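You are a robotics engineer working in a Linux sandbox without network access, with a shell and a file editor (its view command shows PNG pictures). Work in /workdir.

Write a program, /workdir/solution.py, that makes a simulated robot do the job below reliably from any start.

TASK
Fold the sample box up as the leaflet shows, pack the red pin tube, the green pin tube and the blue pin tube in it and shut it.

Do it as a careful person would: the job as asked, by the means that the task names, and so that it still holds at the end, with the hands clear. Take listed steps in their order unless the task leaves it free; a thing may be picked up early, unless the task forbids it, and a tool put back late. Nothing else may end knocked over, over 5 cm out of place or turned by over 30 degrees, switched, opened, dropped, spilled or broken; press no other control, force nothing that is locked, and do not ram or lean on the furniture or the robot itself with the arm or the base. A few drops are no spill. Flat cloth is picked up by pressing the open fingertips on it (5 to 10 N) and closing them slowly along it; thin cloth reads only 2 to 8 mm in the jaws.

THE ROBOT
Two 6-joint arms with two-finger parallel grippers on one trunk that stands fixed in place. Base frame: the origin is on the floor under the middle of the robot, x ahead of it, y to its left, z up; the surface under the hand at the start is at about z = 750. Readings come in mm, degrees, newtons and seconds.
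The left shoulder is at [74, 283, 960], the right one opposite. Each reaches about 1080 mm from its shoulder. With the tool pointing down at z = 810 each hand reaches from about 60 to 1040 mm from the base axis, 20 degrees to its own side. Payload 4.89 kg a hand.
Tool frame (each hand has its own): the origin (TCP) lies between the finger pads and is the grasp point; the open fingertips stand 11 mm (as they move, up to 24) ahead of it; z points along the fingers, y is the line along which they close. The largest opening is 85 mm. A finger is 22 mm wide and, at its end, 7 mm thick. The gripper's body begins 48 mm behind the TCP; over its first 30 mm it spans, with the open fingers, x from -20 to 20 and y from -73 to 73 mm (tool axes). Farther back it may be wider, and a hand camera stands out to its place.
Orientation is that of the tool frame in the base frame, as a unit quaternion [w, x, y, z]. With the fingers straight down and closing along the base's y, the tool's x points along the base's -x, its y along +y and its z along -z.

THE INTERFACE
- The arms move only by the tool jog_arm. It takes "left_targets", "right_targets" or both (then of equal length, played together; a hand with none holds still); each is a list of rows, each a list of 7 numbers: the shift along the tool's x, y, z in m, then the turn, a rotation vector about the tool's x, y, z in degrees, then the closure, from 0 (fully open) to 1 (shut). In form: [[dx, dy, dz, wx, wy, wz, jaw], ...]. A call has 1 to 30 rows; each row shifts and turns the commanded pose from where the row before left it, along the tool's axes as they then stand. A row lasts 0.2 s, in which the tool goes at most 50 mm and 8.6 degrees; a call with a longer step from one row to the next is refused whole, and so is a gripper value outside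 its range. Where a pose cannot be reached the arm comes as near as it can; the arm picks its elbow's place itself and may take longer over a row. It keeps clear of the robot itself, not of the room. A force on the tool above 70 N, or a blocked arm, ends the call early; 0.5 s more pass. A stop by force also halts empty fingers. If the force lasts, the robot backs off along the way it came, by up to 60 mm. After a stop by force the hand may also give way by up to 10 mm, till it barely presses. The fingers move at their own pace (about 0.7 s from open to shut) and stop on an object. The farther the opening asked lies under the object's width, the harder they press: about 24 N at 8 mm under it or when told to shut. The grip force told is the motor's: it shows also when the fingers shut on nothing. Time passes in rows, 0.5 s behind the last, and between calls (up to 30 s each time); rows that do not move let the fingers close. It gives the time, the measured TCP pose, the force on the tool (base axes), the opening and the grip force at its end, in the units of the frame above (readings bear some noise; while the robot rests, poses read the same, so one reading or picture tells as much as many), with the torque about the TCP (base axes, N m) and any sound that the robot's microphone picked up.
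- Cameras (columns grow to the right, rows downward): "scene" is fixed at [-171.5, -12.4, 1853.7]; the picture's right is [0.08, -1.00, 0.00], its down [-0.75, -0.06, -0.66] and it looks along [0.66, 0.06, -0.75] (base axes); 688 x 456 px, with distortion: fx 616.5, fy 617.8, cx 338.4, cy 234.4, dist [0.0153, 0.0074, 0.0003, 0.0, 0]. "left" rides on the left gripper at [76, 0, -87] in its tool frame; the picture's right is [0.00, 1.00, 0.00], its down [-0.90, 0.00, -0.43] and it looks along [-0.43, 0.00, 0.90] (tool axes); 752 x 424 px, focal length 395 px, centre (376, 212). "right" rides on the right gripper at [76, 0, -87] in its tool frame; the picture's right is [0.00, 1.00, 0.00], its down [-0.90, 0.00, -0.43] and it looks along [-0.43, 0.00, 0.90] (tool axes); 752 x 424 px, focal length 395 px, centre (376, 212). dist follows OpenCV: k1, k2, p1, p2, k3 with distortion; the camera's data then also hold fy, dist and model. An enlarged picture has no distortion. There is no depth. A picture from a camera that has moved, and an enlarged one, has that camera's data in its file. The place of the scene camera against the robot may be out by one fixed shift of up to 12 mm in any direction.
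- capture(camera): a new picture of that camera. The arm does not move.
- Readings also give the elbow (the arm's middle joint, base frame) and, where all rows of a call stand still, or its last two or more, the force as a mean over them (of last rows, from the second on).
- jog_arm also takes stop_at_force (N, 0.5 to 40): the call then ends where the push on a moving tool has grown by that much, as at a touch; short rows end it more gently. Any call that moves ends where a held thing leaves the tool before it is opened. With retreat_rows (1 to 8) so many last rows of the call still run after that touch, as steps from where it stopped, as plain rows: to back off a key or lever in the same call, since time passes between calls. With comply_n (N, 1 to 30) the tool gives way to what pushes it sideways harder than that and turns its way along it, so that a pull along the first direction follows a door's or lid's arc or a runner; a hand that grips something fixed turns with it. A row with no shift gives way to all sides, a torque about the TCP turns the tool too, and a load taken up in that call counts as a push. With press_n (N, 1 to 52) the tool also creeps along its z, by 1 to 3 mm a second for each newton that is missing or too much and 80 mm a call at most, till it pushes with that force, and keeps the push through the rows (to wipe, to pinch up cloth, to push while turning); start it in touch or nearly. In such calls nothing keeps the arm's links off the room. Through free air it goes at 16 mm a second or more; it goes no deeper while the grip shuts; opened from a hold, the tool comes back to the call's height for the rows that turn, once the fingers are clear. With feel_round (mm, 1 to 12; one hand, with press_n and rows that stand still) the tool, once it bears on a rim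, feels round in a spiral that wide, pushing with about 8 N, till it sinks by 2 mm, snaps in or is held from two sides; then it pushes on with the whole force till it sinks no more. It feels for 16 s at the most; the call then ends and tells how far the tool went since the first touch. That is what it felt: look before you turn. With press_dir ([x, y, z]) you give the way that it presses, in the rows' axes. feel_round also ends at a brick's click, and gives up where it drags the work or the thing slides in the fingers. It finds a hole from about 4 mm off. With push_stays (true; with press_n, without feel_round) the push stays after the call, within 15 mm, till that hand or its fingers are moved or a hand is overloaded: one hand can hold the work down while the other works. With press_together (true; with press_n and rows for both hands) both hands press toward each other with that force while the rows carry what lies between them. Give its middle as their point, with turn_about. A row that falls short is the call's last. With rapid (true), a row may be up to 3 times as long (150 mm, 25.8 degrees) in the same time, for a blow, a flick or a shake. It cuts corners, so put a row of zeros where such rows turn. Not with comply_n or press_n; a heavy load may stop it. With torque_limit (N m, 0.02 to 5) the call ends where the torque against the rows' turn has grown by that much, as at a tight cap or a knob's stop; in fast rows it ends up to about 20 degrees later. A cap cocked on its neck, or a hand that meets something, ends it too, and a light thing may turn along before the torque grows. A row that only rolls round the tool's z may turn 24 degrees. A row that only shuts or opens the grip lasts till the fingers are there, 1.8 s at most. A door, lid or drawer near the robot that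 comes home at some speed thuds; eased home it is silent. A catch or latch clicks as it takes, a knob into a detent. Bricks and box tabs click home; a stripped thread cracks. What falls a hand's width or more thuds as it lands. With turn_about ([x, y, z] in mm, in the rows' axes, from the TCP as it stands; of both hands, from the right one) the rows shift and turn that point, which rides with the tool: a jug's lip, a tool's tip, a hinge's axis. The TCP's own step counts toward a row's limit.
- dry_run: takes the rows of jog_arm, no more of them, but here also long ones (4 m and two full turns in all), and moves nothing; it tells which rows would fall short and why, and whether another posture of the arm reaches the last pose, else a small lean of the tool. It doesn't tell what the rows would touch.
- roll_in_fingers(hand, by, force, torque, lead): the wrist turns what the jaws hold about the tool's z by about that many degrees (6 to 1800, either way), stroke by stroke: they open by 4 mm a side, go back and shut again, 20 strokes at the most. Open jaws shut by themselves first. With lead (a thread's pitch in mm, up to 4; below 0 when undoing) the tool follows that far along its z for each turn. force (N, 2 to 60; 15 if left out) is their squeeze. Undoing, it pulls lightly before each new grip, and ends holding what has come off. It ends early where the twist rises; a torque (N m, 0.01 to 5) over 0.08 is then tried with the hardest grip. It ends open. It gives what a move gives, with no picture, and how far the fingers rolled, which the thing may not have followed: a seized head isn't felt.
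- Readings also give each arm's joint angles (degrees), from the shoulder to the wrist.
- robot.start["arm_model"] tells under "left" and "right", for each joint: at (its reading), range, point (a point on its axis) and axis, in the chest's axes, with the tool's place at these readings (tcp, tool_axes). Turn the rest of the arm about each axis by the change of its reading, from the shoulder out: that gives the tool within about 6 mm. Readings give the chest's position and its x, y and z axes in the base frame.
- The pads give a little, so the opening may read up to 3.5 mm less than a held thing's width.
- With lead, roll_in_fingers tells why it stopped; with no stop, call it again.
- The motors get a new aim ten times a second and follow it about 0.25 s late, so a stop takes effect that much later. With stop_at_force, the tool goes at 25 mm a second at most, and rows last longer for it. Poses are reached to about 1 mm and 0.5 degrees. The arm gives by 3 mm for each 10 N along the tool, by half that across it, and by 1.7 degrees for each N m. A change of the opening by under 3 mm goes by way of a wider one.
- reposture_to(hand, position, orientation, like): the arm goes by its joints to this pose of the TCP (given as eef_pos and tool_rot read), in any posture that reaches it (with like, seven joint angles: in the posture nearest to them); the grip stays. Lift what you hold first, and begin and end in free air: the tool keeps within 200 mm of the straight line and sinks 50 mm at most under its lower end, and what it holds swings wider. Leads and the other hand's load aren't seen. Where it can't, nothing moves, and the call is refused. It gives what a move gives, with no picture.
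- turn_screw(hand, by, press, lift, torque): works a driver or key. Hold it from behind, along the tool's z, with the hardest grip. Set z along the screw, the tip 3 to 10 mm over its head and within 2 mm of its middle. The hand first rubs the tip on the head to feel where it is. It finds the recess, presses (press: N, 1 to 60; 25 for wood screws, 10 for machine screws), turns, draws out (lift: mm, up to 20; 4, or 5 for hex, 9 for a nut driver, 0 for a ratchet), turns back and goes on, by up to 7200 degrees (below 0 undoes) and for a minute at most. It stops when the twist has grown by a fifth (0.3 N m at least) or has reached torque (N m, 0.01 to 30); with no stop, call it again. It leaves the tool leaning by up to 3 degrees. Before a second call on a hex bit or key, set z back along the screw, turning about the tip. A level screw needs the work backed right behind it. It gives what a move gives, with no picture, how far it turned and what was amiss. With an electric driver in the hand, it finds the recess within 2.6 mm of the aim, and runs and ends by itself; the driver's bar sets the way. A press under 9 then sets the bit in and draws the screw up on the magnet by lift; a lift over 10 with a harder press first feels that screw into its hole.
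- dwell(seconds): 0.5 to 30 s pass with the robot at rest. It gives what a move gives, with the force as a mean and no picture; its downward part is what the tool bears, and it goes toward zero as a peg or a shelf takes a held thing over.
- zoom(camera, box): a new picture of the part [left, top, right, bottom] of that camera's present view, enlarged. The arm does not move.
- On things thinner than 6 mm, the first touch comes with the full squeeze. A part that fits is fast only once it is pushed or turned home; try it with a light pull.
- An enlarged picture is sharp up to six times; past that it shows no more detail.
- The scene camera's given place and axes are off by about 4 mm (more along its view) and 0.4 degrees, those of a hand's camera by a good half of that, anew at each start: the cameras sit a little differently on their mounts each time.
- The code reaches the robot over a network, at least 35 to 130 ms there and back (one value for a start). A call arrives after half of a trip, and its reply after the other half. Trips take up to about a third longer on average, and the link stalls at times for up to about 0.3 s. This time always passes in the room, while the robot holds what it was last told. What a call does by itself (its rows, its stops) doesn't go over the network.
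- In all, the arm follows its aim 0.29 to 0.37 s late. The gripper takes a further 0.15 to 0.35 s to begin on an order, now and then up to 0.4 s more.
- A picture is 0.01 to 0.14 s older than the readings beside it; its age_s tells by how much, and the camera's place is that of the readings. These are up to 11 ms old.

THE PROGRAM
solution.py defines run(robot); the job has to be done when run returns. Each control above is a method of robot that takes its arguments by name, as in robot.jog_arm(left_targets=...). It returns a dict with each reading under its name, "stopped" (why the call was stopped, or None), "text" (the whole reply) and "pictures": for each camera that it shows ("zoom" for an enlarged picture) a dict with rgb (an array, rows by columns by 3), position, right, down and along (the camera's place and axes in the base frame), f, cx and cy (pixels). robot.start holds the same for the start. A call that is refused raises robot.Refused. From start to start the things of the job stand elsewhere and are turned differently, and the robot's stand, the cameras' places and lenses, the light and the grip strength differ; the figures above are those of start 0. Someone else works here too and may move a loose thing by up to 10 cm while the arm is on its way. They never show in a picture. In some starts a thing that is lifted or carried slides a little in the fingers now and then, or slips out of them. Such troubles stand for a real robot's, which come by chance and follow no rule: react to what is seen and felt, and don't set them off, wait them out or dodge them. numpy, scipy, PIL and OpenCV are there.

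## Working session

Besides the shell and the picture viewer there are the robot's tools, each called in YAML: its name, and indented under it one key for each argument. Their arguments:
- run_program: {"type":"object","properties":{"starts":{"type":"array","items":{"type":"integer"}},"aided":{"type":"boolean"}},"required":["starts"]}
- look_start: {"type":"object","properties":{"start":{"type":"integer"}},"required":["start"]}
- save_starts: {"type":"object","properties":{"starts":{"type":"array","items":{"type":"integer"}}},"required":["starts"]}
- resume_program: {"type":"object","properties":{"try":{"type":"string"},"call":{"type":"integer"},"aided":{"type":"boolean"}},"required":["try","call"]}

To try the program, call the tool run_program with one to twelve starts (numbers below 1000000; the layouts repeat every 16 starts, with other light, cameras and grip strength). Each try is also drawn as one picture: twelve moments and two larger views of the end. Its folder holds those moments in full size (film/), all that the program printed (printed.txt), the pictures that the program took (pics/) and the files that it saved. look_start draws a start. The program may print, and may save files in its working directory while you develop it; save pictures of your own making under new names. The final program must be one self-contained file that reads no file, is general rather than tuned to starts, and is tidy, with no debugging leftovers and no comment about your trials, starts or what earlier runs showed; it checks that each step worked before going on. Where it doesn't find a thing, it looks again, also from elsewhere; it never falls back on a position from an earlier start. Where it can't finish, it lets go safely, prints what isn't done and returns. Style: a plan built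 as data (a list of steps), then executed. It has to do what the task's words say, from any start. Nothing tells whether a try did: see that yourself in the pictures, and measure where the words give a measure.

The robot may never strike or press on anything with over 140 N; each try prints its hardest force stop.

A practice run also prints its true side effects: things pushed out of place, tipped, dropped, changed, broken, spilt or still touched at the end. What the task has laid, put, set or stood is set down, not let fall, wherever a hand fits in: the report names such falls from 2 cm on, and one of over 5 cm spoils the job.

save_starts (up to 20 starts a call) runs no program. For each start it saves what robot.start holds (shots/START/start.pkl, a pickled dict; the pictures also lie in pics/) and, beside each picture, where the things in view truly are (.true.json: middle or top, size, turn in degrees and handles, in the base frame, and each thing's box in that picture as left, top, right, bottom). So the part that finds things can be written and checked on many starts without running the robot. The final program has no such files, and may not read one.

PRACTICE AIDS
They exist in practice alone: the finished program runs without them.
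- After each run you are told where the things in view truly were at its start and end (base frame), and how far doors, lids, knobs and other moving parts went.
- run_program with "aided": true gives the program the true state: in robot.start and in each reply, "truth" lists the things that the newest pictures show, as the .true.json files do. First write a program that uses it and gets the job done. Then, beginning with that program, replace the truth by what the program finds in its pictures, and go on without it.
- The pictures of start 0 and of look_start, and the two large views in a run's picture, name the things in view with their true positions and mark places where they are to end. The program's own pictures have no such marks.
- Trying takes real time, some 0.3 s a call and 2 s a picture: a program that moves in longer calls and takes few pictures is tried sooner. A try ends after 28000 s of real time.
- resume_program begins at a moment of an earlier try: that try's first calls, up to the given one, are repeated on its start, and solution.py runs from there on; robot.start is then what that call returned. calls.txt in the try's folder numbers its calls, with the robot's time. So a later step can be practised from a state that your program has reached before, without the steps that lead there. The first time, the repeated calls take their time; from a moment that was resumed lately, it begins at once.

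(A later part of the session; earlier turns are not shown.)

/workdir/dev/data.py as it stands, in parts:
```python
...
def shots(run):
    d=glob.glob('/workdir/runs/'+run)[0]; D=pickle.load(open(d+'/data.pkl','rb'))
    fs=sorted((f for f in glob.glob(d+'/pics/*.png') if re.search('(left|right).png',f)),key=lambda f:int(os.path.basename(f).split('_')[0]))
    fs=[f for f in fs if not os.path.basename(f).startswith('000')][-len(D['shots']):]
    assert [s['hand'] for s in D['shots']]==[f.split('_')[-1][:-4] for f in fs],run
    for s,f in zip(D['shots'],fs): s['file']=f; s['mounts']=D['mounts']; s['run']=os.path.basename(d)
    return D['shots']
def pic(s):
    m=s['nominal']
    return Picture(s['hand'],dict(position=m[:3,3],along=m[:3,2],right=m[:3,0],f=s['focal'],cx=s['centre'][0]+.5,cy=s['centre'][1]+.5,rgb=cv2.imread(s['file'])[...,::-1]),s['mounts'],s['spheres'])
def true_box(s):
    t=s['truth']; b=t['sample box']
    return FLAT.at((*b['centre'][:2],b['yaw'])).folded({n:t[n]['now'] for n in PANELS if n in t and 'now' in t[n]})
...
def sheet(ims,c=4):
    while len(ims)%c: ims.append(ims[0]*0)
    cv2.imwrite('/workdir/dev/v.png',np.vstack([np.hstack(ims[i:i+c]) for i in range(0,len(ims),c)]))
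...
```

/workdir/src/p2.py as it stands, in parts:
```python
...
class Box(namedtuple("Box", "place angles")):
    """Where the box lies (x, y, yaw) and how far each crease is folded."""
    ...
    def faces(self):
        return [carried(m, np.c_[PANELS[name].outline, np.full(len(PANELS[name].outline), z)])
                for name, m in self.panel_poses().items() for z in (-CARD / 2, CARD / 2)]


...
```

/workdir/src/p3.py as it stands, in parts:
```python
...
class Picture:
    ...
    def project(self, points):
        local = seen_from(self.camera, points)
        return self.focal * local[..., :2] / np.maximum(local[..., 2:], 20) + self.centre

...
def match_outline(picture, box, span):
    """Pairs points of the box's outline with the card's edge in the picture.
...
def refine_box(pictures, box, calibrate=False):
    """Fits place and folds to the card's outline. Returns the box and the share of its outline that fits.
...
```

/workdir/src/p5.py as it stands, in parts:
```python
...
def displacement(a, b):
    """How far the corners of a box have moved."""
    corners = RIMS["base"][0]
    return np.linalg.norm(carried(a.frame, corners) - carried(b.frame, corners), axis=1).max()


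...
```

run_program:
  starts: [13,17,18,20,23,24,26,27,28,30,31,32]
  aided: true

```text
start 13: the program ran to its end; ended at 1394 s after 701 calls; force stops 0; side effects: none; picture: runs/054_start13/film.png
truly, at the start (base frame, mm): sample box middle [786.0, 118.0, 751.0], turned -46.0 degrees; red pin tube middle [379.0, -60.0, 760.0], turned -57.0 degrees; sample box inside top [787.0, 119.0, 753.0], turned -46.0 degrees; green pin tube middle [484.0, 50.0, 760.0], turned 45.0 degrees; blue pin tube middle [565.0, -147.0, 760.0], turned 120.0 degrees; sample box left front ear middle [651.0, 147.0, 751.0], turned to 0.0 degrees (shut 90.0, open 0.0); sample box left side middle [705.0, 201.0, 751.0], turned to 0.0 degrees (shut 90.0, open 0.0); sample box left back ear middle [759.0, 253.0, 751.0], turned to 0.0 degrees (shut 90.0, open 0.0); sample box left lid wing middle [819.0, 298.0, 751.0], turned to 0.0 degrees (shut 90.0, open 0.0); sample box front wall middle [732.0, 65.0, 751.0], turned to -0.0 degrees (shut 90.0, open 0.0); sample box wall top middle [716.0, 50.0, 751.0], turned to -0.0 degrees (shut 90.0, open 0.0); sample box inner wall middle [700.0, 34.0, 751.0], turned to 0.0 degrees (shut 90.0, open 0.0); leaflet middle [922.0, -73.0, 883.0], turned -135.0 degrees; sample box back wall middle [840.0, 171.0, 751.0], turned to -0.0 degrees (shut 90.0, open 0.0); sample box right front ear middle [812.0, -18.0, 751.0], turned to 0.0 degrees (shut 90.0, open 0.0)
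truly, at the end (base frame, mm): sample box inside top [589.0, 66.0, 753.0], turned -45.0 degrees; sample box left lid wing middle [527.0, 133.0, 774.0], turned to 93.4 degrees (shut 90.0, open 0.0); sample box left side middle [519.0, 133.0, 771.0], turned to 89.3 degrees (shut 90.0, open 0.0)
truly, parts that move: sample box left front ear turns from 90 (shut) to 0 (open) degrees: 0 at the start, -23.5 to 151.3 on the way, 89.5 at the end; sample box left side turns from 90 (shut) to 0 (open) degrees: 0 at the start, 0 to 144.2 on the way, 89.3 at the end; sample box left back ear turns from 90 (shut) to 0 (open) degrees: 0 at the start, -23.5 to 163.7 on the way, 89.2 at the end; sample box left lid wing turns from 90 (shut) to 0 (open) degrees: 0 at the start, 0 to 169.8 on the way, 93.4 at the end; sample box front wall turns from 90 (shut) to 0 (open) degrees: -0 at the start, -0.1 to 90.7 on the way, 89.2 at the end; sample box wall top turns from 90 (shut) to 0 (open) degrees: -0 at the start, -0 to 88.4 on the way, 85.2 at the end; sample box inner wall turns from 90 (shut) to 0 (open) degrees: 0 at the start, 0 to 123.5 on the way, 93.7 at the end; sample box back wall turns from 90 (shut) to 0 (open) degrees: -0 at the start, -0.2 to 90.7 on the way, 86.9 at the end

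start 17: the program ran to its end; ended at 1461 s after 717 calls; force stops 0; side effects: none; picture: runs/054_start17/film.png
truly, at the start (base frame, mm): sample box middle [801.0, 71.0, 751.0], turned -40.0 degrees; red pin tube middle [547.0, 14.0, 760.0], turned -136.0 degrees; sample box inside top [802.0, 72.0, 753.0], turned -40.0 degrees; green pin tube middle [614.0, -153.0, 760.0], turned 61.0 degrees; blue pin tube middle [589.0, -57.0, 760.0], turned -137.0 degrees; sample box left side middle [712.0, 146.0, 751.0], turned to 0.0 degrees (shut 90.0, open 0.0); sample box left front ear middle [663.0, 87.0, 751.0], turned to 0.0 degrees (shut 90.0, open 0.0); sample box left back ear middle [761.0, 203.0, 751.0], turned to 0.0 degrees (shut 90.0, open 0.0); sample box left lid wing middle [817.0, 252.0, 751.0], turned to 0.0 degrees (shut 90.0, open 0.0); sample box front wall middle [751.0, 13.0, 751.0], turned to -0.0 degrees (shut 90.0, open 0.0); sample box wall top middle [737.0, -4.0, 751.0], turned to -0.0 degrees (shut 90.0, open 0.0); sample box inner wall middle [723.0, -21.0, 751.0], turned to 0.0 degrees (shut 90.0, open 0.0); sample box back wall middle [850.0, 128.0, 751.0], turned to -0.0 degrees (shut 90.0, open 0.0); sample box lid middle [895.0, 182.0, 751.0], turned to -0.0 degrees (shut 90.0, open 0.0); sample box lid flap middle [938.0, 232.0, 751.0], turned to 0.0 degrees (shut 90.0, open 0.0); sample box right front ear middle [839.0, -62.0, 751.0], turned to 0.0 degrees (shut 90.0, open 0.0)
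truly, at the end (base frame, mm): sample box middle [588.0, 52.0, 751.0], turned -46.0 degrees; sample box inside top [589.0, 53.0, 753.0], turned -46.0 degrees; sample box left lid wing middle [528.0, 121.0, 775.0], turned to 94.2 degrees (shut 90.0, open 0.0); sample box left side middle [521.0, 122.0, 771.0], turned to 89.2 degrees (shut 90.0, open 0.0)
truly, parts that move: sample box left side turns from 90 (shut) to 0 (open) degrees: 0 at the start, 0 to 146.1 on the way, 89.2 at the end; sample box left front ear turns from 90 (shut) to 0 (open) degrees: 0 at the start, -27.9 to 151 on the way, 89.5 at the end; sample box left back ear turns from 90 (shut) to 0 (open) degrees: 0 at the start, -27.9 to 166.1 on the way, 89.3 at the end; sample box left lid wing turns from 90 (shut) to 0 (open) degrees: 0 at the start, 0 to 170.4 on the way, 94.2 at the end; sample box front wall turns from 90 (shut) to 0 (open) degrees: -0 at the start, -0 to 90.8 on the way, 89.2 at the end; sample box wall top turns from 90 (shut) to 0 (open) degrees: -0 at the start, -0 to 87.1 on the way, 82.5 at the end; sample box inner wall turns from 90 (shut) to 0 (open) degrees: 0 at the start, 0 to 126.4 on the way, 96.3 at the end; sample box back wall turns from 90 (shut) to 0 (open) degrees: -0 at the start, -0.2 to 90.7 on the way, 86.8 at the end

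start 18: the program ran to its end; ended at 1388 s after 715 calls; force stops 0; side effects: none; picture: runs/054_start18/film.png
truly, at the start (base frame, mm): sample box middle [774.0, 191.0, 751.0], turned -92.0 degrees; red pin tube middle [644.0, -185.0, 760.0], turned -102.0 degrees; sample box inside top [776.0, 191.0, 753.0], turned -92.0 degrees; green pin tube middle [721.0, -77.0, 760.0], turned -87.0 degrees; blue pin tube middle [833.0, -149.0, 760.0], turned 14.0 degrees; sample box inner wall middle [654.0, 195.0, 751.0], turned to 0.0 degrees (shut 90.0, open 0.0); sample box wall top middle [676.0, 194.0, 751.0], turned to -0.0 degrees (shut 90.0, open 0.0); sample box front wall middle [698.0, 194.0, 751.0], turned to -0.0 degrees (shut 90.0, open 0.0); sample box left front ear middle [701.0, 309.0, 751.0], turned to 0.0 degrees (shut 90.0, open 0.0); sample box right front ear middle [693.0, 78.0, 751.0], turned to 0.0 degrees (shut 90.0, open 0.0); sample box left side middle [778.0, 307.0, 751.0], turned to 0.0 degrees (shut 90.0, open 0.0); sample box right side middle [770.0, 76.0, 751.0], turned to 0.0 degrees (shut 90.0, open 0.0); sample box back wall middle [850.0, 189.0, 751.0], turned to -0.0 degrees (shut 90.0, open 0.0); sample box left back ear middle [853.0, 304.0, 751.0], turned to 0.0 degrees (shut 90.0, open 0.0); sample box right back ear middle [845.0, 73.0, 751.0], turned to 0.0 degrees (shut 90.0, open 0.0); sample box lid middle [920.0, 186.0, 751.0], turned to -0.0 degrees (shut 90.0, open 0.0)
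truly, at the end (base frame, mm): sample box middle [700.0, -35.0, 751.0], turned 0.0 degrees; sample box inside top [700.0, -33.0, 753.0], turned 0.0 degrees
truly, parts that move: sample box inner wall turns from 90 (shut) to 0 (open) degrees: 0 at the start, 0 to 125.2 on the way, 98.8 at the end; sample box wall top turns from 90 (shut) to 0 (open) degrees: -0 at the start, -0.3 to 85 on the way, 79.9 at the end; sample box front wall turns from 90 (shut) to 0 (open) degrees: -0 at the start, -0 to 90.8 on the way, 89.3 at the end; sample box left front ear turns from 90 (shut) to 0 (open) degrees: 0 at the start, -24.5 to 152.6 on the way, 89.5 at the end; sample box right front ear turns from 90 (shut) to 0 (open) degrees: 0 at the start, -19.8 to 153.5 on the way, 89.5 at the end; sample box left side turns from 90 (shut) to 0 (open) degrees: 0 at the start, 0 to 144.5 on the way, 89.2 at the end; sample box right side turns from 90 (shut) to 0 (open) degrees: 0 at the start, 0 to 142.8 on the way, 89.2 at the end; sample box back wall turns from 90 (shut) to 0 (open) degrees: -0 at the start, -0.3 to 90.8 on the way, 86.8 at the end

start 20: the program ran to its end; ended at 1467 s after 706 calls; force stops 0; side effects: none; picture: runs/054_start20/film.png
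truly, at the start (base frame, mm): sample box middle [830.0, 74.0, 751.0], turned 42.0 degrees; red pin tube middle [544.0, -13.0, 760.0], turned -76.0 degrees; sample box inside top [829.0, 75.0, 753.0], turned 42.0 degrees; green pin tube middle [695.0, -208.0, 760.0], turned 88.0 degrees; blue pin tube middle [659.0, -96.0, 760.0], turned -127.0 degrees; sample box lid flap middle [688.0, 232.0, 751.0], turned to 0.0 degrees (shut 90.0, open 0.0); sample box left lid wing middle [652.0, 113.0, 751.0], turned to 0.0 degrees (shut 90.0, open 0.0); sample box lid middle [732.0, 182.0, 751.0], turned to -0.0 degrees (shut 90.0, open 0.0); sample box left back ear middle [694.0, 52.0, 751.0], turned to 0.0 degrees (shut 90.0, open 0.0); sample box back wall middle [779.0, 130.0, 751.0], turned to -0.0 degrees (shut 90.0, open 0.0); sample box right lid wing middle [809.0, 255.0, 751.0], turned to 0.0 degrees (shut 90.0, open 0.0); sample box left side middle [744.0, -4.0, 751.0], turned to 0.0 degrees (shut 90.0, open 0.0); sample box right back ear middle [866.0, 206.0, 751.0], turned to 0.0 degrees (shut 90.0, open 0.0); sample box left front ear middle [795.0, -61.0, 751.0], turned to 0.0 degrees (shut 90.0, open 0.0); sample box right side middle [916.0, 151.0, 751.0], turned to 0.0 degrees (shut 90.0, open 0.0)
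truly, at the end (base frame, mm): sample box middle [618.0, -57.0, 751.0], turned -44.0 degrees; sample box inside top [620.0, -56.0, 753.0], turned -44.0 degrees; sample box wall top middle [581.0, -95.0, 790.0], turned to 84.7 degrees (shut 90.0, open 0.0)
truly, parts that move: sample box lid flap turns from 90 (shut) to 0 (open) degrees: 0 at the start, 0 to 106.6 on the way, 84.3 at the end; sample box left lid wing turns from 90 (shut) to 0 (open) degrees: 0 at the start, 0 to 170.6 on the way, 94.7 at the end; sample box lid turns from 90 (shut) to 0 (open) degrees: -0 at the start, -0.1 to 95.1 on the way, 95.1 at the end; sample box left back ear turns from 90 (shut) to 0 (open) degrees: 0 at the start, -17.4 to 165.8 on the way, 89.2 at the end; sample box back wall turns from 90 (shut) to 0 (open) degrees: -0 at the start, -0.2 to 90.8 on the way, 87.2 at the end; sample box right lid wing turns from 90 (shut) to 0 (open) degrees: 0 at the start, 0 to 167.6 on the way, 92 at the end; sample box left side turns from 90 (shut) to 0 (open) degrees: 0 at the start, 0 to 142 on the way, 89.3 at the end; sample box right back ear turns from 90 (shut) to 0 (open) degrees: 0 at the start, -19.6 to 167.8 on the way, 89.2 at the end

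start 23: the program ran to its end; ended at 1368 s after 708 calls; force stops 0; side effects: none; picture: runs/054_start23/film.png
truly, at the start (base frame, mm): sample box middle [779.0, 189.0, 751.0], turned -141.0 degrees; red pin tube middle [476.0, 39.0, 760.0], turned -165.0 degrees; sample box inside top [780.0, 188.0, 753.0], turned -141.0 degrees; green pin tube middle [583.0, -50.0, 760.0], turned 16.0 degrees; blue pin tube middle [650.0, -162.0, 760.0], turned -142.0 degrees; sample box inner wall middle [704.0, 283.0, 751.0], turned to 0.0 degrees (shut 90.0, open 0.0); sample box wall top middle [718.0, 266.0, 751.0], turned to -0.0 degrees (shut 90.0, open 0.0); sample box right front ear middle [641.0, 177.0, 751.0], turned to 0.0 degrees (shut 90.0, open 0.0); sample box front wall middle [732.0, 249.0, 751.0], turned to -0.0 degrees (shut 90.0, open 0.0); sample box left front ear middle [821.0, 321.0, 751.0], turned to 0.0 degrees (shut 90.0, open 0.0); sample box right side middle [689.0, 117.0, 751.0], turned to 0.0 degrees (shut 90.0, open 0.0); sample box left side middle [870.0, 262.0, 751.0], turned to 0.0 degrees (shut 90.0, open 0.0); sample box right lid wing middle [790.0, 7.0, 751.0], turned to 0.0 degrees (shut 90.0, open 0.0); sample box right back ear middle [736.0, 59.0, 751.0], turned to 0.0 degrees (shut 90.0, open 0.0); sample box back wall middle [827.0, 130.0, 751.0], turned to -0.0 degrees (shut 90.0, open 0.0)
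truly, at the end (base frame, mm): sample box middle [597.0, 50.0, 751.0], turned -45.0 degrees; red pin tube middle [581.0, 34.0, 763.0], turned 138.0 degrees; sample box inside top [598.0, 51.0, 753.0], turned -45.0 degrees; green pin tube middle [595.0, 49.0, 763.0], turned -43.0 degrees; blue pin tube middle [615.0, 67.0, 763.0], turned -45.0 degrees; sample box left lid wing middle [637.0, 219.0, 765.0], turned to 95.2 degrees (shut 90.0, open 0.0); sample box left side middle [528.0, 118.0, 771.0], turned to 88.7 degrees (shut 90.0, open 0.0); sample box left back ear middle [580.0, 140.0, 771.0], turned to 91.6 degrees (shut 90.0, open 0.0)
truly, parts that move: sample box inner wall turns from 90 (shut) to 0 (open) degrees: 0 at the start, 0 to 122.9 on the way, 94.8 at the end; sample box wall top turns from 90 (shut) to 0 (open) degrees: -0 at the start, -0 to 88.3 on the way, 84.1 at the end; sample box right front ear turns from 90 (shut) to 0 (open) degrees: 0 at the start, -10 to 154.8 on the way, 89.5 at the end; sample box front wall turns from 90 (shut) to 0 (open) degrees: -0 at the start, -0.1 to 90.8 on the way, 89.2 at the end; sample box left front ear turns from 90 (shut) to 0 (open) degrees: 0 at the start, -10.6 to 153.5 on the way, 89.5 at the end; sample box right side turns from 90 (shut) to 0 (open) degrees: 0 at the start, 0 to 139 on the way, 88.7 at the end; sample box left side turns from 90 (shut) to 0 (open) degrees: 0 at the start, 0 to 139.2 on the way, 88.7 at the end; sample box right lid wing turns from 90 (shut) to 0 (open) degrees: 0 at the start, 0 to 0.2 on the way, 0.2 at the end

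start 24: the program ran to its end; ended at 1542 s after 741 calls; force stops 0; side effects: none; picture: runs/054_start24/film.png
truly, at the start (base frame, mm): sample box middle [818.0, 150.0, 751.0], turned -17.0 degrees; red pin tube middle [557.0, 3.0, 760.0], turned 155.0 degrees; sample box inside top [818.0, 151.0, 753.0], turned -17.0 degrees; green pin tube middle [687.0, 31.0, 760.0], turned -43.0 degrees; blue pin tube middle [717.0, -152.0, 760.0], turned -29.0 degrees; sample box left back ear middle [730.0, 256.0, 751.0], turned to 0.0 degrees (shut 90.0, open 0.0); sample box left side middle [707.0, 184.0, 751.0], turned to 0.0 degrees (shut 90.0, open 0.0); sample box left lid wing middle [761.0, 323.0, 751.0], turned to 0.0 degrees (shut 90.0, open 0.0); sample box left front ear middle [685.0, 111.0, 751.0], turned to 0.0 degrees (shut 90.0, open 0.0); sample box back wall middle [840.0, 222.0, 751.0], turned to -0.0 degrees (shut 90.0, open 0.0); sample box lid middle [861.0, 289.0, 751.0], turned to -0.0 degrees (shut 90.0, open 0.0); sample box lid flap middle [881.0, 353.0, 751.0], turned to 0.0 degrees (shut 90.0, open 0.0); sample box front wall middle [795.0, 77.0, 751.0], turned to -0.0 degrees (shut 90.0, open 0.0); sample box wall top middle [789.0, 56.0, 751.0], turned to -0.0 degrees (shut 90.0, open 0.0); sample box inner wall middle [782.0, 35.0, 751.0], turned to 0.0 degrees (shut 90.0, open 0.0)
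truly, at the end (base frame, mm): sample box middle [608.0, -22.0, 751.0], turned -47.0 degrees
truly, parts that move: sample box left back ear turns from 90 (shut) to 0 (open) degrees: 0 at the start, -22.9 to 166.8 on the way, 89.1 at the end; sample box left side turns from 90 (shut) to 0 (open) degrees: 0 at the start, 0 to 144 on the way, 88.5 at the end; sample box left lid wing turns from 90 (shut) to 0 (open) degrees: 0 at the start, 0 to 169.5 on the way, 93.7 at the end; sample box left front ear turns from 90 (shut) to 0 (open) degrees: 0 at the start, -22.9 to 151.3 on the way, 89.4 at the end; sample box back wall turns from 90 (shut) to 0 (open) degrees: -0 at the start, -0.2 to 90.8 on the way, 85.9 at the end; sample box lid turns from 90 (shut) to 0 (open) degrees: -0 at the start, -0.1 to 86.9 on the way, 86.7 at the end; sample box lid flap turns from 90 (shut) to 0 (open) degrees: 0 at the start, 0 to 104 on the way, 89.6 at the end; sample box front wall turns from 90 (shut) to 0 (open) degrees: -0 at the start, -0 to 90.8 on the way, 89.2 at the end

start 26: the program ran to its end; ended at 1297 s after 671 calls; force stops 0; side effects: none; picture: runs/054_start26/film.png
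truly, at the start (base frame, mm): sample box middle [832.0, 193.0, 751.0], turned 125.0 degrees; red pin tube middle [439.0, -55.0, 760.0], turned -96.0 degrees; sample box inside top [831.0, 192.0, 753.0], turned 125.0 degrees; green pin tube middle [563.0, -91.0, 760.0], turned 65.0 degrees; blue pin tube middle [686.0, -136.0, 760.0], turned 73.0 degrees; sample box right side middle [765.0, 287.0, 751.0], turned to 0.0 degrees (shut 90.0, open 0.0); sample box right back ear middle [704.0, 243.0, 751.0], turned to 0.0 degrees (shut 90.0, open 0.0); sample box right front ear middle [828.0, 331.0, 751.0], turned to 0.0 degrees (shut 90.0, open 0.0); sample box right lid wing middle [650.0, 193.0, 751.0], turned to 0.0 degrees (shut 90.0, open 0.0); leaflet middle [877.0, -191.0, 883.0], turned -134.0 degrees; sample box back wall middle [771.0, 149.0, 751.0], turned to -0.0 degrees (shut 90.0, open 0.0); sample box front wall middle [894.0, 237.0, 751.0], turned to -0.0 degrees (shut 90.0, open 0.0); sample box lid middle [713.0, 108.0, 751.0], turned to -0.0 degrees (shut 90.0, open 0.0); sample box wall top middle [912.0, 250.0, 751.0], turned to -0.0 degrees (shut 90.0, open 0.0); sample box inner wall middle [930.0, 262.0, 751.0], turned to 0.0 degrees (shut 90.0, open 0.0); sample box left lid wing middle [772.0, 21.0, 751.0], turned to 0.0 degrees (shut 90.0, open 0.0)
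truly, at the end (base frame, mm): sample box middle [598.0, 53.0, 751.0], turned -43.0 degrees; red pin tube middle [579.0, 34.0, 763.0], turned -43.0 degrees; sample box inside top [599.0, 54.0, 753.0], turned -43.0 degrees; green pin tube middle [595.0, 47.0, 763.0], turned 137.0 degrees; blue pin tube middle [612.0, 70.0, 763.0], turned 133.0 degrees; sample box left lid wing middle [634.0, 224.0, 765.0], turned to 94.6 degrees (shut 90.0, open 0.0); sample box left side middle [528.0, 120.0, 771.0], turned to 88.7 degrees (shut 90.0, open 0.0); sample box left back ear middle [579.0, 142.0, 771.0], turned to 93.9 degrees (shut 90.0, open 0.0)
truly, parts that move: sample box right side turns from 90 (shut) to 0 (open) degrees: 0 at the start, 0 to 142.5 on the way, 88.7 at the end; sample box right back ear turns from 90 (shut) to 0 (open) degrees: 0 at the start, -18.9 to 164.4 on the way, 90.8 at the end; sample box right front ear turns from 90 (shut) to 0 (open) degrees: 0 at the start, -19 to 150.5 on the way, 89.5 at the end; sample box right lid wing turns from 90 (shut) to 0 (open) degrees: 0 at the start, 0 to 0.2 on the way, 0.2 at the end; sample box back wall turns from 90 (shut) to 0 (open) degrees: -0 at the start, -0.2 to 0.4 on the way, 0 at the end; sample box front wall turns from 90 (shut) to 0 (open) degrees: -0 at the start, -0 to 90.8 on the way, 89.2 at the end; sample box lid turns from 90 (shut) to 0 (open) degrees: -0 at the start, -0.2 to 0.1 on the way, 0 at the end; sample box wall top turns from 90 (shut) to 0 (open) degrees: -0 at the start, -0 to 86.9 on the way, 83.9 at the end

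start 27: the program ran to its end; ended at 1034 s after 542 calls; force stops 0; side effects: none; picture: runs/054_start27/film.png
truly, at the start (base frame, mm): sample box middle [709.0, 164.0, 751.0], turned -62.0 degrees; red pin tube middle [387.0, -36.0, 760.0], turned -78.0 degrees; sample box inside top [710.0, 165.0, 753.0], turned -62.0 degrees; green pin tube middle [541.0, 5.0, 760.0], turned -25.0 degrees; blue pin tube middle [582.0, -193.0, 760.0], turned 128.0 degrees; sample box left front ear middle [587.0, 230.0, 751.0], turned to 0.0 degrees (shut 90.0, open 0.0); sample box inner wall middle [602.0, 108.0, 751.0], turned to 0.0 degrees (shut 90.0, open 0.0); sample box left side middle [655.0, 266.0, 751.0], turned to 0.0 degrees (shut 90.0, open 0.0); sample box wall top middle [622.0, 118.0, 751.0], turned to -0.0 degrees (shut 90.0, open 0.0); sample box front wall middle [642.0, 129.0, 751.0], turned to -0.0 degrees (shut 90.0, open 0.0); sample box left back ear middle [721.0, 301.0, 751.0], turned to 0.0 degrees (shut 90.0, open 0.0); sample box back wall middle [776.0, 199.0, 751.0], turned to -0.0 degrees (shut 90.0, open 0.0); sample box right front ear middle [695.0, 26.0, 751.0], turned to 0.0 degrees (shut 90.0, open 0.0); leaflet middle [857.0, -58.0, 883.0], turned -141.0 degrees; sample box right side middle [763.0, 62.0, 751.0], turned to 0.0 degrees (shut 90.0, open 0.0); sample box left lid wing middle [791.0, 327.0, 751.0], turned to 0.0 degrees (shut 90.0, open 0.0)
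truly, at the end (base frame, mm): sample box middle [644.0, 191.0, 751.0], turned -51.0 degrees; red pin tube middle [630.0, 177.0, 763.0], turned -52.0 degrees; sample box inside top [645.0, 192.0, 753.0], turned -51.0 degrees; green pin tube middle [642.0, 196.0, 763.0], turned -52.0 degrees; blue pin tube middle [582.0, -193.0, 760.0], turned 128.0 degrees; sample box left side middle [582.0, 266.0, 771.0], turned to 88.8 degrees (shut 90.0, open 0.0); sample box left back ear middle [637.0, 282.0, 771.0], turned to 90.9 degrees (shut 90.0, open 0.0); sample box wall top middle [602.0, 157.0, 790.0], turned to 85.8 degrees (shut 90.0, open 0.0); sample box left lid wing middle [691.0, 367.0, 752.0], turned to 0.0 degrees (shut 90.0, open 0.0); sample box inner wall middle [605.0, 159.0, 771.0], turned to 93.1 degrees (shut 90.0, open 0.0); sample box front wall middle [600.0, 155.0, 771.0], turned to 89.2 degrees (shut 90.0, open 0.0)
truly, parts that move: sample box left front ear turns from 90 (shut) to 0 (open) degrees: 0 at the start, -27.1 to 150.4 on the way, 89.5 at the end; sample box inner wall turns from 90 (shut) to 0 (open) degrees: 0 at the start, 0 to 124.1 on the way, 93.1 at the end; sample box left side turns from 90 (shut) to 0 (open) degrees: 0 at the start, 0 to 145.5 on the way, 88.8 at the end; sample box wall top turns from 90 (shut) to 0 (open) degrees: -0 at the start, -0 to 87.9 on the way, 85.8 at the end; sample box front wall turns from 90 (shut) to 0 (open) degrees: -0 at the start, -0.1 to 90.8 on the way, 89.2 at the end; sample box left back ear turns from 90 (shut) to 0 (open) degrees: 0 at the start, -27 to 163.9 on the way, 90.9 at the end; sample box back wall turns from 90 (shut) to 0 (open) degrees: -0 at the start, -0 to 0.5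 on the way, 0 at the end; sample box right front ear turns from 90 (shut) to 0 (open) degrees: 0 at the start, -12.6 to 153.8 on the way, 89.5 at the end

start 28: the program ran to its end; ended at 1436 s after 727 calls; force stops 0; side effects: none; picture: runs/054_start28/film.png
truly, at the start (base frame, mm): sample box middle [848.0, 16.0, 751.0], turned 55.0 degrees; red pin tube middle [555.0, -78.0, 760.0], turned -167.0 degrees; sample box inside top [847.0, 17.0, 753.0], turned 55.0 degrees; green pin tube middle [656.0, -109.0, 760.0], turned -126.0 degrees; blue pin tube middle [741.0, -221.0, 760.0], turned -38.0 degrees; sample box left front ear middle [845.0, -123.0, 751.0], turned to 0.0 degrees (shut 90.0, open 0.0); sample box left side middle [782.0, -79.0, 751.0], turned to 0.0 degrees (shut 90.0, open 0.0); sample box left back ear middle [721.0, -36.0, 751.0], turned to 0.0 degrees (shut 90.0, open 0.0); sample box lid flap middle [674.0, 138.0, 751.0], turned to 0.0 degrees (shut 90.0, open 0.0); sample box lid middle [729.0, 100.0, 751.0], turned to -0.0 degrees (shut 90.0, open 0.0); sample box right lid wing middle [787.0, 188.0, 751.0], turned to 0.0 degrees (shut 90.0, open 0.0); sample box left lid wing middle [666.0, 15.0, 751.0], turned to 0.0 degrees (shut 90.0, open 0.0); sample box wall top middle [929.0, -41.0, 751.0], turned to -0.0 degrees (shut 90.0, open 0.0); sample box front wall middle [910.0, -28.0, 751.0], turned to -0.0 degrees (shut 90.0, open 0.0); sample box inner wall middle [947.0, -53.0, 751.0], turned to 0.0 degrees (shut 90.0, open 0.0); leaflet middle [1075.0, -123.0, 883.0], turned -133.0 degrees
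truly, at the end (base frame, mm): sample box inside top [622.0, -92.0, 753.0], turned -42.0 degrees; sample box wall top middle [585.0, -133.0, 790.0], turned to 83.2 degrees (shut 90.0, open 0.0); sample box front wall middle [582.0, -135.0, 771.0], turned to 89.2 degrees (shut 90.0, open 0.0); sample box inner wall middle [587.0, -130.0, 772.0], turned to 95.7 degrees (shut 90.0, open 0.0); sample box lid flap middle [590.0, -127.0, 772.0], turned to 85.4 degrees (shut 90.0, open 0.0)
truly, parts that move: sample box left front ear turns from 90 (shut) to 0 (open) degrees: 0 at the start, -23.7 to 151.5 on the way, 89.5 at the end; sample box left side turns from 90 (shut) to 0 (open) degrees: 0 at the start, 0 to 144.3 on the way, 89.2 at the end; sample box left back ear turns from 90 (shut) to 0 (open) degrees: 0 at the start, -23.7 to 166.3 on the way, 89.2 at the end; sample box lid flap turns from 90 (shut) to 0 (open) degrees: 0 at the start, 0 to 101.4 on the way, 85.4 at the end; sample box lid turns from 90 (shut) to 0 (open) degrees: -0 at the start, -0.1 to 94 on the way, 94 at the end; sample box right lid wing turns from 90 (shut) to 0 (open) degrees: 0 at the start, 0 to 169.9 on the way, 94.3 at the end; sample box left lid wing turns from 90 (shut) to 0 (open) degrees: 0 at the start, 0 to 169.6 on the way, 93.4 at the end; sample box wall top turns from 90 (shut) to 0 (open) degrees: -0 at the start, -0 to 86.4 on the way, 83.2 at the end

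start 30: the program ran to its end; ended at 1378 s after 720 calls; force stops 0; side effects: none; picture: runs/054_start30/film.png
truly, at the start (base frame, mm): sample box middle [718.0, 144.0, 751.0], turned -77.0 degrees; red pin tube middle [709.0, -174.0, 760.0], turned -52.0 degrees; sample box inside top [720.0, 144.0, 753.0], turned -77.0 degrees; green pin tube middle [752.0, -27.0, 760.0], turned 179.0 degrees; blue pin tube middle [904.0, -99.0, 760.0], turned -122.0 degrees; sample box left back ear middle [765.0, 273.0, 751.0], turned to 0.0 degrees (shut 90.0, open 0.0); sample box left side middle [692.0, 256.0, 751.0], turned to 0.0 degrees (shut 90.0, open 0.0); sample box left lid wing middle [839.0, 281.0, 751.0], turned to 0.0 degrees (shut 90.0, open 0.0); sample box left front ear middle [617.0, 239.0, 751.0], turned to 0.0 degrees (shut 90.0, open 0.0); sample box back wall middle [792.0, 161.0, 751.0], turned to -0.0 degrees (shut 90.0, open 0.0); sample box lid middle [861.0, 177.0, 751.0], turned to -0.0 degrees (shut 90.0, open 0.0); sample box front wall middle [645.0, 126.0, 751.0], turned to -0.0 degrees (shut 90.0, open 0.0); sample box wall top middle [623.0, 121.0, 751.0], turned to -0.0 degrees (shut 90.0, open 0.0); sample box inner wall middle [601.0, 116.0, 751.0], turned to -0.0 degrees (shut 90.0, open 0.0); sample box lid flap middle [925.0, 192.0, 751.0], turned to 0.0 degrees (shut 90.0, open 0.0); sample box right back ear middle [818.0, 49.0, 751.0], turned to 0.0 degrees (shut 90.0, open 0.0)
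truly, at the end (base frame, mm): sample box middle [678.0, -34.0, 751.0], turned 1.0 degrees; sample box inside top [678.0, -32.0, 753.0], turned 1.0 degrees
truly, parts that move: sample box left back ear turns from 90 (shut) to 0 (open) degrees: 0 at the start, -18.2 to 166.2 on the way, 89.4 at the end; sample box left side turns from 90 (shut) to 0 (open) degrees: 0 at the start, 0 to 142.3 on the way, 89.5 at the end; sample box left lid wing turns from 90 (shut) to 0 (open) degrees: 0 at the start, -2.8 to 170.4 on the way, 94 at the end; sample box left front ear turns from 90 (shut) to 0 (open) degrees: 0 at the start, -18.2 to 153.8 on the way, 89.5 at the end; sample box back wall turns from 90 (shut) to 0 (open) degrees: -0 at the start, -0.2 to 90.8 on the way, 86.9 at the end; sample box lid turns from 90 (shut) to 0 (open) degrees: -0 at the start, -0.1 to 95.6 on the way, 95.6 at the end; sample box front wall turns from 90 (shut) to 0 (open) degrees: -0 at the start, -0.1 to 90.8 on the way, 89.2 at the end; sample box wall top turns from 90 (shut) to 0 (open) degrees: -0 at the start, -0 to 85.2 on the way, 81.9 at the end

start 31: the program ran to its end; ended at 1494 s after 749 calls; force stops 0; side effects: none; picture: runs/054_start31/film.png
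truly, at the start (base frame, mm): sample box middle [775.0, 149.0, 751.0], turned 172.0 degrees; red pin tube middle [469.0, 25.0, 760.0], turned 87.0 degrees; sample box inside top [775.0, 147.0, 753.0], turned 172.0 degrees; green pin tube middle [625.0, -206.0, 760.0], turned -75.0 degrees; blue pin tube middle [514.0, -59.0, 760.0], turned -131.0 degrees; sample box right side middle [661.0, 165.0, 751.0], turned to 0.0 degrees (shut 90.0, open 0.0); sample box right front ear middle [671.0, 241.0, 751.0], turned to 0.0 degrees (shut 90.0, open 0.0); sample box right back ear middle [651.0, 90.0, 751.0], turned to 0.0 degrees (shut 90.0, open 0.0); sample box right lid wing middle [650.0, 16.0, 751.0], turned to 0.0 degrees (shut 90.0, open 0.0); sample box front wall middle [786.0, 224.0, 751.0], turned to -0.0 degrees (shut 90.0, open 0.0); sample box wall top middle [789.0, 246.0, 751.0], turned to -0.0 degrees (shut 90.0, open 0.0); sample box back wall middle [765.0, 74.0, 751.0], turned to -0.0 degrees (shut 90.0, open 0.0); sample box inner wall middle [792.0, 268.0, 751.0], turned to 0.0 degrees (shut 90.0, open 0.0); sample box lid middle [755.0, 4.0, 751.0], turned to -0.0 degrees (shut 90.0, open 0.0); sample box lid flap middle [746.0, -61.0, 751.0], turned to 0.0 degrees (shut 90.0, open 0.0)
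truly, at the end (base frame, mm): sample box middle [587.0, 57.0, 751.0], turned -44.0 degrees; sample box inside top [588.0, 58.0, 753.0], turned -44.0 degrees; sample box left lid wing middle [525.0, 124.0, 774.0], turned to 94.4 degrees (shut 90.0, open 0.0); sample box left side middle [518.0, 124.0, 771.0], turned to 89.5 degrees (shut 90.0, open 0.0)
truly, parts that move: sample box right side turns from 90 (shut) to 0 (open) degrees: 0 at the start, 0 to 144 on the way, 89.5 at the end; sample box right front ear turns from 90 (shut) to 0 (open) degrees: 0 at the start, -22.9 to 155.3 on the way, 89.5 at the end; sample box right back ear turns from 90 (shut) to 0 (open) degrees: 0 at the start, -22.9 to 168.1 on the way, 89.2 at the end; sample box right lid wing turns from 90 (shut) to 0 (open) degrees: 0 at the start, 0 to 170 on the way, 94.2 at the end; sample box front wall turns from 90 (shut) to 0 (open) degrees: -0 at the start, -0.1 to 90.8 on the way, 89.2 at the end; sample box wall top turns from 90 (shut) to 0 (open) degrees: -0 at the start, -0 to 87.9 on the way, 84.8 at the end; sample box back wall turns from 90 (shut) to 0 (open) degrees: -0 at the start, -0.1 to 90.8 on the way, 86.9 at the end; sample box inner wall turns from 90 (shut) to 0 (open) degrees: 0 at the start, 0 to 126.9 on the way, 94.1 at the end

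start 32: the program ran to its end; ended at 1354 s after 698 calls; force stops 0; side effects: none; picture: runs/054_start32/film.png
truly, at the start (base frame, mm): sample box middle [769.0, 74.0, 751.0], turned -62.0 degrees; red pin tube middle [454.0, -95.0, 760.0], turned 59.0 degrees; sample box inside top [771.0, 75.0, 753.0], turned -62.0 degrees; green pin tube middle [482.0, 82.0, 760.0], turned -156.0 degrees; blue pin tube middle [621.0, -139.0, 760.0], turned -85.0 degrees; sample box left front ear middle [647.0, 140.0, 751.0], turned to 0.0 degrees (shut 90.0, open 0.0); sample box left side middle [715.0, 176.0, 751.0], turned to 0.0 degrees (shut 90.0, open 0.0); sample box inner wall middle [663.0, 17.0, 751.0], turned to 0.0 degrees (shut 90.0, open 0.0); sample box right front ear middle [756.0, -64.0, 751.0], turned to 0.0 degrees (shut 90.0, open 0.0); sample box wall top middle [683.0, 28.0, 751.0], turned to -0.0 degrees (shut 90.0, open 0.0); sample box left back ear middle [781.0, 211.0, 751.0], turned to 0.0 degrees (shut 90.0, open 0.0); sample box front wall middle [702.0, 38.0, 751.0], turned to -0.0 degrees (shut 90.0, open 0.0); sample box left lid wing middle [851.0, 237.0, 751.0], turned to 0.0 degrees (shut 90.0, open 0.0); sample box back wall middle [836.0, 110.0, 751.0], turned to -0.0 degrees (shut 90.0, open 0.0); sample box right side middle [824.0, -28.0, 751.0], turned to 0.0 degrees (shut 90.0, open 0.0)
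truly, at the end (base frame, mm): sample box inside top [587.0, 54.0, 753.0], turned -50.0 degrees; sample box left side middle [524.0, 127.0, 771.0], turned to 89.3 degrees (shut 90.0, open 0.0); sample box left lid wing middle [531.0, 125.0, 774.0], turned to 93.6 degrees (shut 90.0, open 0.0)
truly, parts that move: sample box left front ear turns from 90 (shut) to 0 (open) degrees: 0 at the start, -21.7 to 150.8 on the way, 89.5 at the end; sample box left side turns from 90 (shut) to 0 (open) degrees: 0 at the start, 0 to 143.5 on the way, 89.3 at the end; sample box inner wall turns from 90 (shut) to 0 (open) degrees: 0 at the start, 0 to 128.7 on the way, 94.4 at the end; sample box right front ear turns from 90 (shut) to 0 (open) degrees: 0 at the start, -22.2 to 152.9 on the way, 89.5 at the end; sample box wall top turns from 90 (shut) to 0 (open) degrees: -0 at the start, -0 to 88.3 on the way, 84.5 at the end; sample box left back ear turns from 90 (shut) to 0 (open) degrees: 0 at the start, -21.7 to 166.4 on the way, 89.3 at the end; sample box front wall turns from 90 (shut) to 0 (open) degrees: -0 at the start, -0.1 to 90.8 on the way, 89.2 at the end; sample box left lid wing turns from 90 (shut) to 0 (open) degrees: 0 at the start, 0 to 170 on the way, 93.6 at the end
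```

```bash
cd /workdir/dev; ./sm '054*'
```

```text
054_start13 t1381 ok [82 lay blank within reach x2]
054_start17 t1448 ok [84 lay blank within reach x2]
054_start18 t1379 ok [95 lay blank within reach x2]
054_start20 t1455 ok [112 lay blank within reach x2]
054_start23 t1358 FAIL at fold up the right wing [93 lay blank within reach x2] [594 right wing x4 the box is not where it was; the box is not where it was; the box is not where it was; the box is not where it was]
054_start24 t1532 FAIL at shut the lid with its wings an [85 lay blank within reach x2] [670 shut lid with its wing x4]
054_start26 t1290 FAIL at fold up the right wing [84 lay blank within reach x2] [563 right wing x4 the box is not where it was; the box is not where it was; the box is not where it was; the box is not where it was]
054_start27 t1024 FAIL at push the green pin tube to the [359 pack red pin tube x2] [474 push green pin tube to x3]
054_start28 t1428 ok [88 lay blank within reach x2]
054_start30 t1367 ok [92 lay blank within reach x2]
054_start31 t1481 ok [94 lay blank within reach x2] [560 left wing x2]
054_start32 t1346 ok [99 lay blank within reach x2]
```

```bash
cd /workdir/dev; for s in 24 27; do echo == $s; ./l 054_start$s "pack the red" | grep -v "^ cast" | sed -E 's/ err.*//; s/ ?[RL](S|FE|BE)-?[0-9]+//g; s/[()]//g; s/FW.*IW[0-9]+//' | cut -c1-150; done; for d in ../runs/054*; do grep packed $d/log.txt | tail -1 | sed -E 's/array|np.float64|[()]//g; s/ +/ /g'; done
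```

```text
== 24

## 395 pack the red pin tube
 tube 400 red [603.8 -146.3 750 ] -47 in box [149.9 -259.1] 'err', [-0.2, 1.8, 10 ], 0.2
 tube 417 red [688.9 131.9 753 ] -48 in box [0.7 -9.2] 'err', [-0.8, 2.2, 10 ], 0.5
 packed 20.2 ['r', [1.4, -6.2], 0.2, [1.1, -7.7]]
 look 425 t860 [695.3 138.6 -47.8] 
## 425 push the red pin tube to the front
 tube 435 red [679.8 123.1 753 ] -49 in box [1 -22] 'err', [-0.6, 2.2, 10 ], -0.1
 packed 20.2 ['r', [0.9, -19.1], -1.5, [1.8, -20.4]]
 look 443 t890 [695.5 138.8 -47.8] 
## 443 pack the green pin tube
 tube 448 green [824.4 -169.3 750 ] 133 in box [314.9 -111.5] 'err', [-0.1, -2.1, 10 ], 0.2
 tube 465 green [710.9 151.1 753 ] 132 in box [1.2 19.7] 'err', [0.6, -2.1, 10 ], 0.2
 packed 20.2 ['r', [2.4, -19.5], -1.3, [1.8, -20.4], 'g', [1.2, 22.6], -0.2, [1.7, 21.3]]
 look 475 t937 [695.3 138.7 -47.8] 
## 475 push the green pin tube to the front
 tube 485 green [697.6 138.5 753 ] 131 in box [1.7 1.5] 'err', [0.7, 0.1, 10 ], -0.5
 packed 20.2 ['r', [3.8, -19.8], -0.4, [1.8, -20.4], 'g', [1.2, 3.1], -0.7, [2.1, 0.8]]
 look 493 t970 [695.3 138.9 -47.9] 
## 493 pack the blue pin tube
 tube 498 blue [717.7 -152.3 750 ] 151 in box [231 -178.6] 'err', [0.7, 0.1, 10 ], -0.3
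 tube 515 blue [720.9 161.3 753 ] 132 in box [0.5 34.1] 'err', [1.1, 0.2, 10 ], -0.0
 packed 19.9 ['r', [3.8, -19.8], -0.4, [0.8, -29 ], 'g', [0.9, -7.4], -5.3, [1.2, -9.1], 'b', [0.6, 34.8], -0.3, [0.4, 33.3]]
 look 525 t1019 [695.6 138.5 -47.8] 
## 525 push the blue pin tube to the front
 tube 537 blue [712.9 155.1 753 ] 129 in box [-0.6 24 ] 'err', [1.3, 0.2, 10 ], 0.3
 packed 19.9 ['r', [4.5, -30.9], -3.3, [0.8, -29 ], 'g', [0.8, -7.2], -5.1, [1.2, -9.1], 'b', [-0.3, 24.6], -2.9, [-0.5, 23.3]]
 look 545 t1053 [695.5 138.7 -47.8] 
## 545 bring the lid within reach of both hands
 look 564 t1088 [605.8 -18.9 -47.1] 
## 564 fold up the left wing
 look 594 t1157 [609.1 -20.4 -47.1]  LW93 cpu1.3
## 594 fold up the right wing
 look 622 t1228 [609.5 -20.2 -47.2]  RW98 LW93 cpu1.3
## 622 fold up the flap
 look 647 t1292 [608.8 -21.1 -47.1]  F52 RW98 LW93 cpu1.9
## 647 raise the lid
 look 670 t1352 [609.4 -20.6 -47.2]  BW44 L29 F46 RW98 LW96 cpu3.7
## 670 shut the lid with its wings and flap inside
 look 704 t1432 [608.3 -23 -47.4]  BW87 L86 F87 RW98 LW96
 ! 707 stopped in row 15 right hand: the force on the tool changed by as much as was asked; the commanded pose now [[-0.1, -0.1, -0.7], [-0.5, 0.4, 1.
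 look 715 t1466 [607.7 -23.1 -47.3]  BW87 L86 F87 RW98 LW96
 ! 718 stopped in row 15 right hand: the force on the tool changed by as much as was asked; the commanded pose now [[0.0, 0.0, 0.8], [-0.6, -1.2, 1.4]
 look 726 t1500 [607.9 -23.3 -47.2]  BW87 L87 F87 RW98 LW96 cpu1.0
 ! 729 stopped in row 14 right hand: the force on the tool changed by as much as was asked; the commanded pose now [[-1.4, 0.4, 0.3], [1.0, 0.1, 2.7]]
 look 735 t1532 [608.1 -23.3 -47.2]  BW87 L87 F87 RW98 LW96 cpu1.1
== 27

## 359 pack the red pin tube
 tube 364 red [388.2 -37.4 750 ] 102 in box [12.1 -343.6] 'err', [1.6, 0.9, 10 ], -0.2
 tube 380 red [636.4 189.4 753 ] 129 in box [-4.9 -7.8] 'err', [2.2, 0.1, 10 ], 0.4
 packed 20.0 ['r', [-6.4, -5.1], -0.1, [-5.7, -7 ]]
 look 390 t803 [645.6 190.4 -50.5] 
 tube 395 red [636.2 189.2 753 ] 130 in box [-5 -8] 'err', [2.1, -0.2, 10 ], 0.6
 tube 412 red [640 182.6 753 ] 129 in box [2.4 -9.3] 'err', [1.7, -0.1, 10 ], 0.2
 packed 20.0 ['r', [1.4, -6.3], -0.3, [2.3, -8.3]]
 look 420 t843 [645.8 190.4 -50.5] 
## 420 push the red pin tube to the front
 tube 432 red [631.3 175.6 753 ] 128 in box [2.2 -20.6] 'err', [1.9, 0.1, 10 ], 0.3
 packed 20.0 ['r', [1.5, -17.6], -1.2, [2.1, -19.7]]
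 look 442 t877 [645.8 190.2 -50.5] 
## 442 pack the green pin tube
 tube 447 green [542 3.2 750 ] 155 in box [78.3 -199 ] 'err', [1.6, -1.2, 10 ], -0.0
 tube 464 green [662.2 208.5 753 ] 130 in box [-3.6 24.4] 'err', [1.9, -0 , 10 ], -0.2
 packed 19.5 ['r', [1.2, -17.8], -0.9, [2.1, -19.7], 'g', [-4.2, 26.9], 0.3, [-4.1, 25.2]]
 look 474 t922 [645.5 190.4 -50.5] 
## 474 push the green pin tube to the front
 tube 484 green [643.8 195.1 753 ] 127 in box [-4.8 1.7] 'err', [1.8, 0.9, 10 ], 0.3
 packed 19.5 ['r', [1.6, -15.7], -0.1, [2.1, -19.7], 'g', [-5.8, 5.1], -2.3, [-5.1, 1.6]]
 look 494 t956 [645.6 190.5 -50.5] 
 tube 506 green [643.8 195.3 753 ] 128 in box [-4.9 1.7] 'err', [1.6, 1 , 10 ], -0.4
 packed 19.5 ['r', [1.7, -15.5], -0.0, [2.1, -19.7], 'g', [-5.8, 4.8], -1.9, [-5.1, 1.6]]
 look 516 t991 [645.3 190.3 -50.5] 
 tube 528 green [643.5 194.8 753 ] 128 in box [-4.6 1.5] 'err', [1.9, 0.5, 10 ], -0.2
 packed 19.5 ['r', [1.7, -16.1], 0.0, [2.1, -19.7], 'g', [-5.7, 4.4], -1.8, [-5.1, 1.6]]
 look 536 t1024 [645.6 190.3 -50.5] 
 packed 20.1 ['r', [ 1. , -24.5], 1.1, [ 1.4, -25.5], 'g', [-2.6, -3.9], 0.4, [-1.4, -5.7], 'b', [ 2.7, 26.1], 1.2, [ 4.2, 24. ]]
 packed 19.9 ['r', [ 3.5, -26.7], 0.5, [ 3.8, -28.2], 'g', [ 0.5, -5.8], 0.9, [-1.8, -7.8], 'b', [-0.8, 22.2], -4.0, [-0.7, 19.8]]
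 packed 20.0 ['r', [ -1.1, -24. ], -1.5, [ -0.8, -24. ], 'g', [ 3.9, -4.6], 0.2, [ 1. , -3.9], 'b', [ 2.3, 22.9], -1.3, [ 2.3, 22.4]]
 packed 19.9 ['r', [ 0.4, -18. ], 0.5, [ 1.4, -19.8], 'g', [4.5, 0.8], 1.7, [2.1, 0.7], 'b', [ 0.9, 24.2], -1.4, [ 1.4, 22.6]]
 packed 19.9 ['r', [ 3.4, -24.2], 4.3, [ 0.4, -22.6], 'g', [-0.7, -1. ], 2.7, [-0.7, -2.1], 'b', [ 0.7, 25.4], -0.6, [ 0.3, 24.8]]
 packed 19.9 ['r', [ 4.5, -30.9], -3.3, [ 0.8, -29. ], 'g', [ 0.8, -7.2], -5.1, [ 1.2, -9.1], 'b', [-0.3, 24.6], -2.9, [-0.5, 23.3]]
 packed 20.2 ['r', [ -1.8, -26.7], 0.2, [ -1. , -28.3], 'g', [ 3.7, -6.6], 0.8, [ 1.8, -7.8], 'b', [-1.9, 23. ], -3.1, [-1.4, 22. ]]
 packed 19.5 ['r', [ 1.7, -16.1], 0.0, [ 2.1, -19.7], 'g', [-5.7, 4.4], -1.8, [-5.1, 1.6]]
 packed 20.1 ['r', [ 3.2, -25.8], 1.8, [ -1.1, -23.3], 'g', [-2.3, -2.5], 0.0, [-2.2, -3.5], 'b', [ 2.6, 22.2], 3.2, [ 2.5, 21.9]]
 packed 20.1 ['r', [ 0.4, -18.4], -2.9, [ -1.8, -20.2], 'g', [4.8, 1.6], -0.8, [-1.2, 0.7], 'b', [ 0.9, 24.6], -1.2, [-1.8, 22.3]]
 packed 19.9 ['r', [ 5.7, -27.8], 2.0, [ 1.7, -24.8], 'g', [-0.9, -4.8], 0.3, [-0.8, -4.9], 'b', [ 2.1, 23.1], 2.1, [ 2.5, 23.3]]
 packed 19.7 ['r', [ 4.6, -29.4], 2.5, [ 0.3, -27.7], 'g', [ 2.2, -7.5], 1.7, [-0.8, -7.2], 'b', [ 1.4, 21.3], -1.5, [ 1.7, 20.7]]
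```

```bash
cd /workdir/dev; cat > c1.py <<'E'
exec(open('data.py').read())
ims=[]
for run in ['054_start23','054_start26']:
    S=[s for s in shots(run) if s['why'].startswith('pin') and 'right wing' in s['step']]
    for s in S[:1]:
        p=pic(s); b=Box(*s['box']); nb,sh=refine_box([p],b); t=true_box(s)
        print(run,s['hand'],displacement(nb,t),sh)
        im=cv2.imread(s['file']); im[p.free==0]//=2
        for f in b.faces()[1::2]: cv2.polylines(im,[np.int32(p.project(f)*16)],True,(0,255,0),1,cv2.LINE_AA,4)
        for q in match_outline(p,nb,3)[1]: cv2.circle(im,tuple(np.int32(q)),1,(0,0,255),-1)
        ims.append(im)
sheet(ims,2)
E
python3 c1.py
```

```text
054_start23 left 3.280372387738635 0.2890625
054_start26 left 3.367428188068072 0.24087591240875914
```

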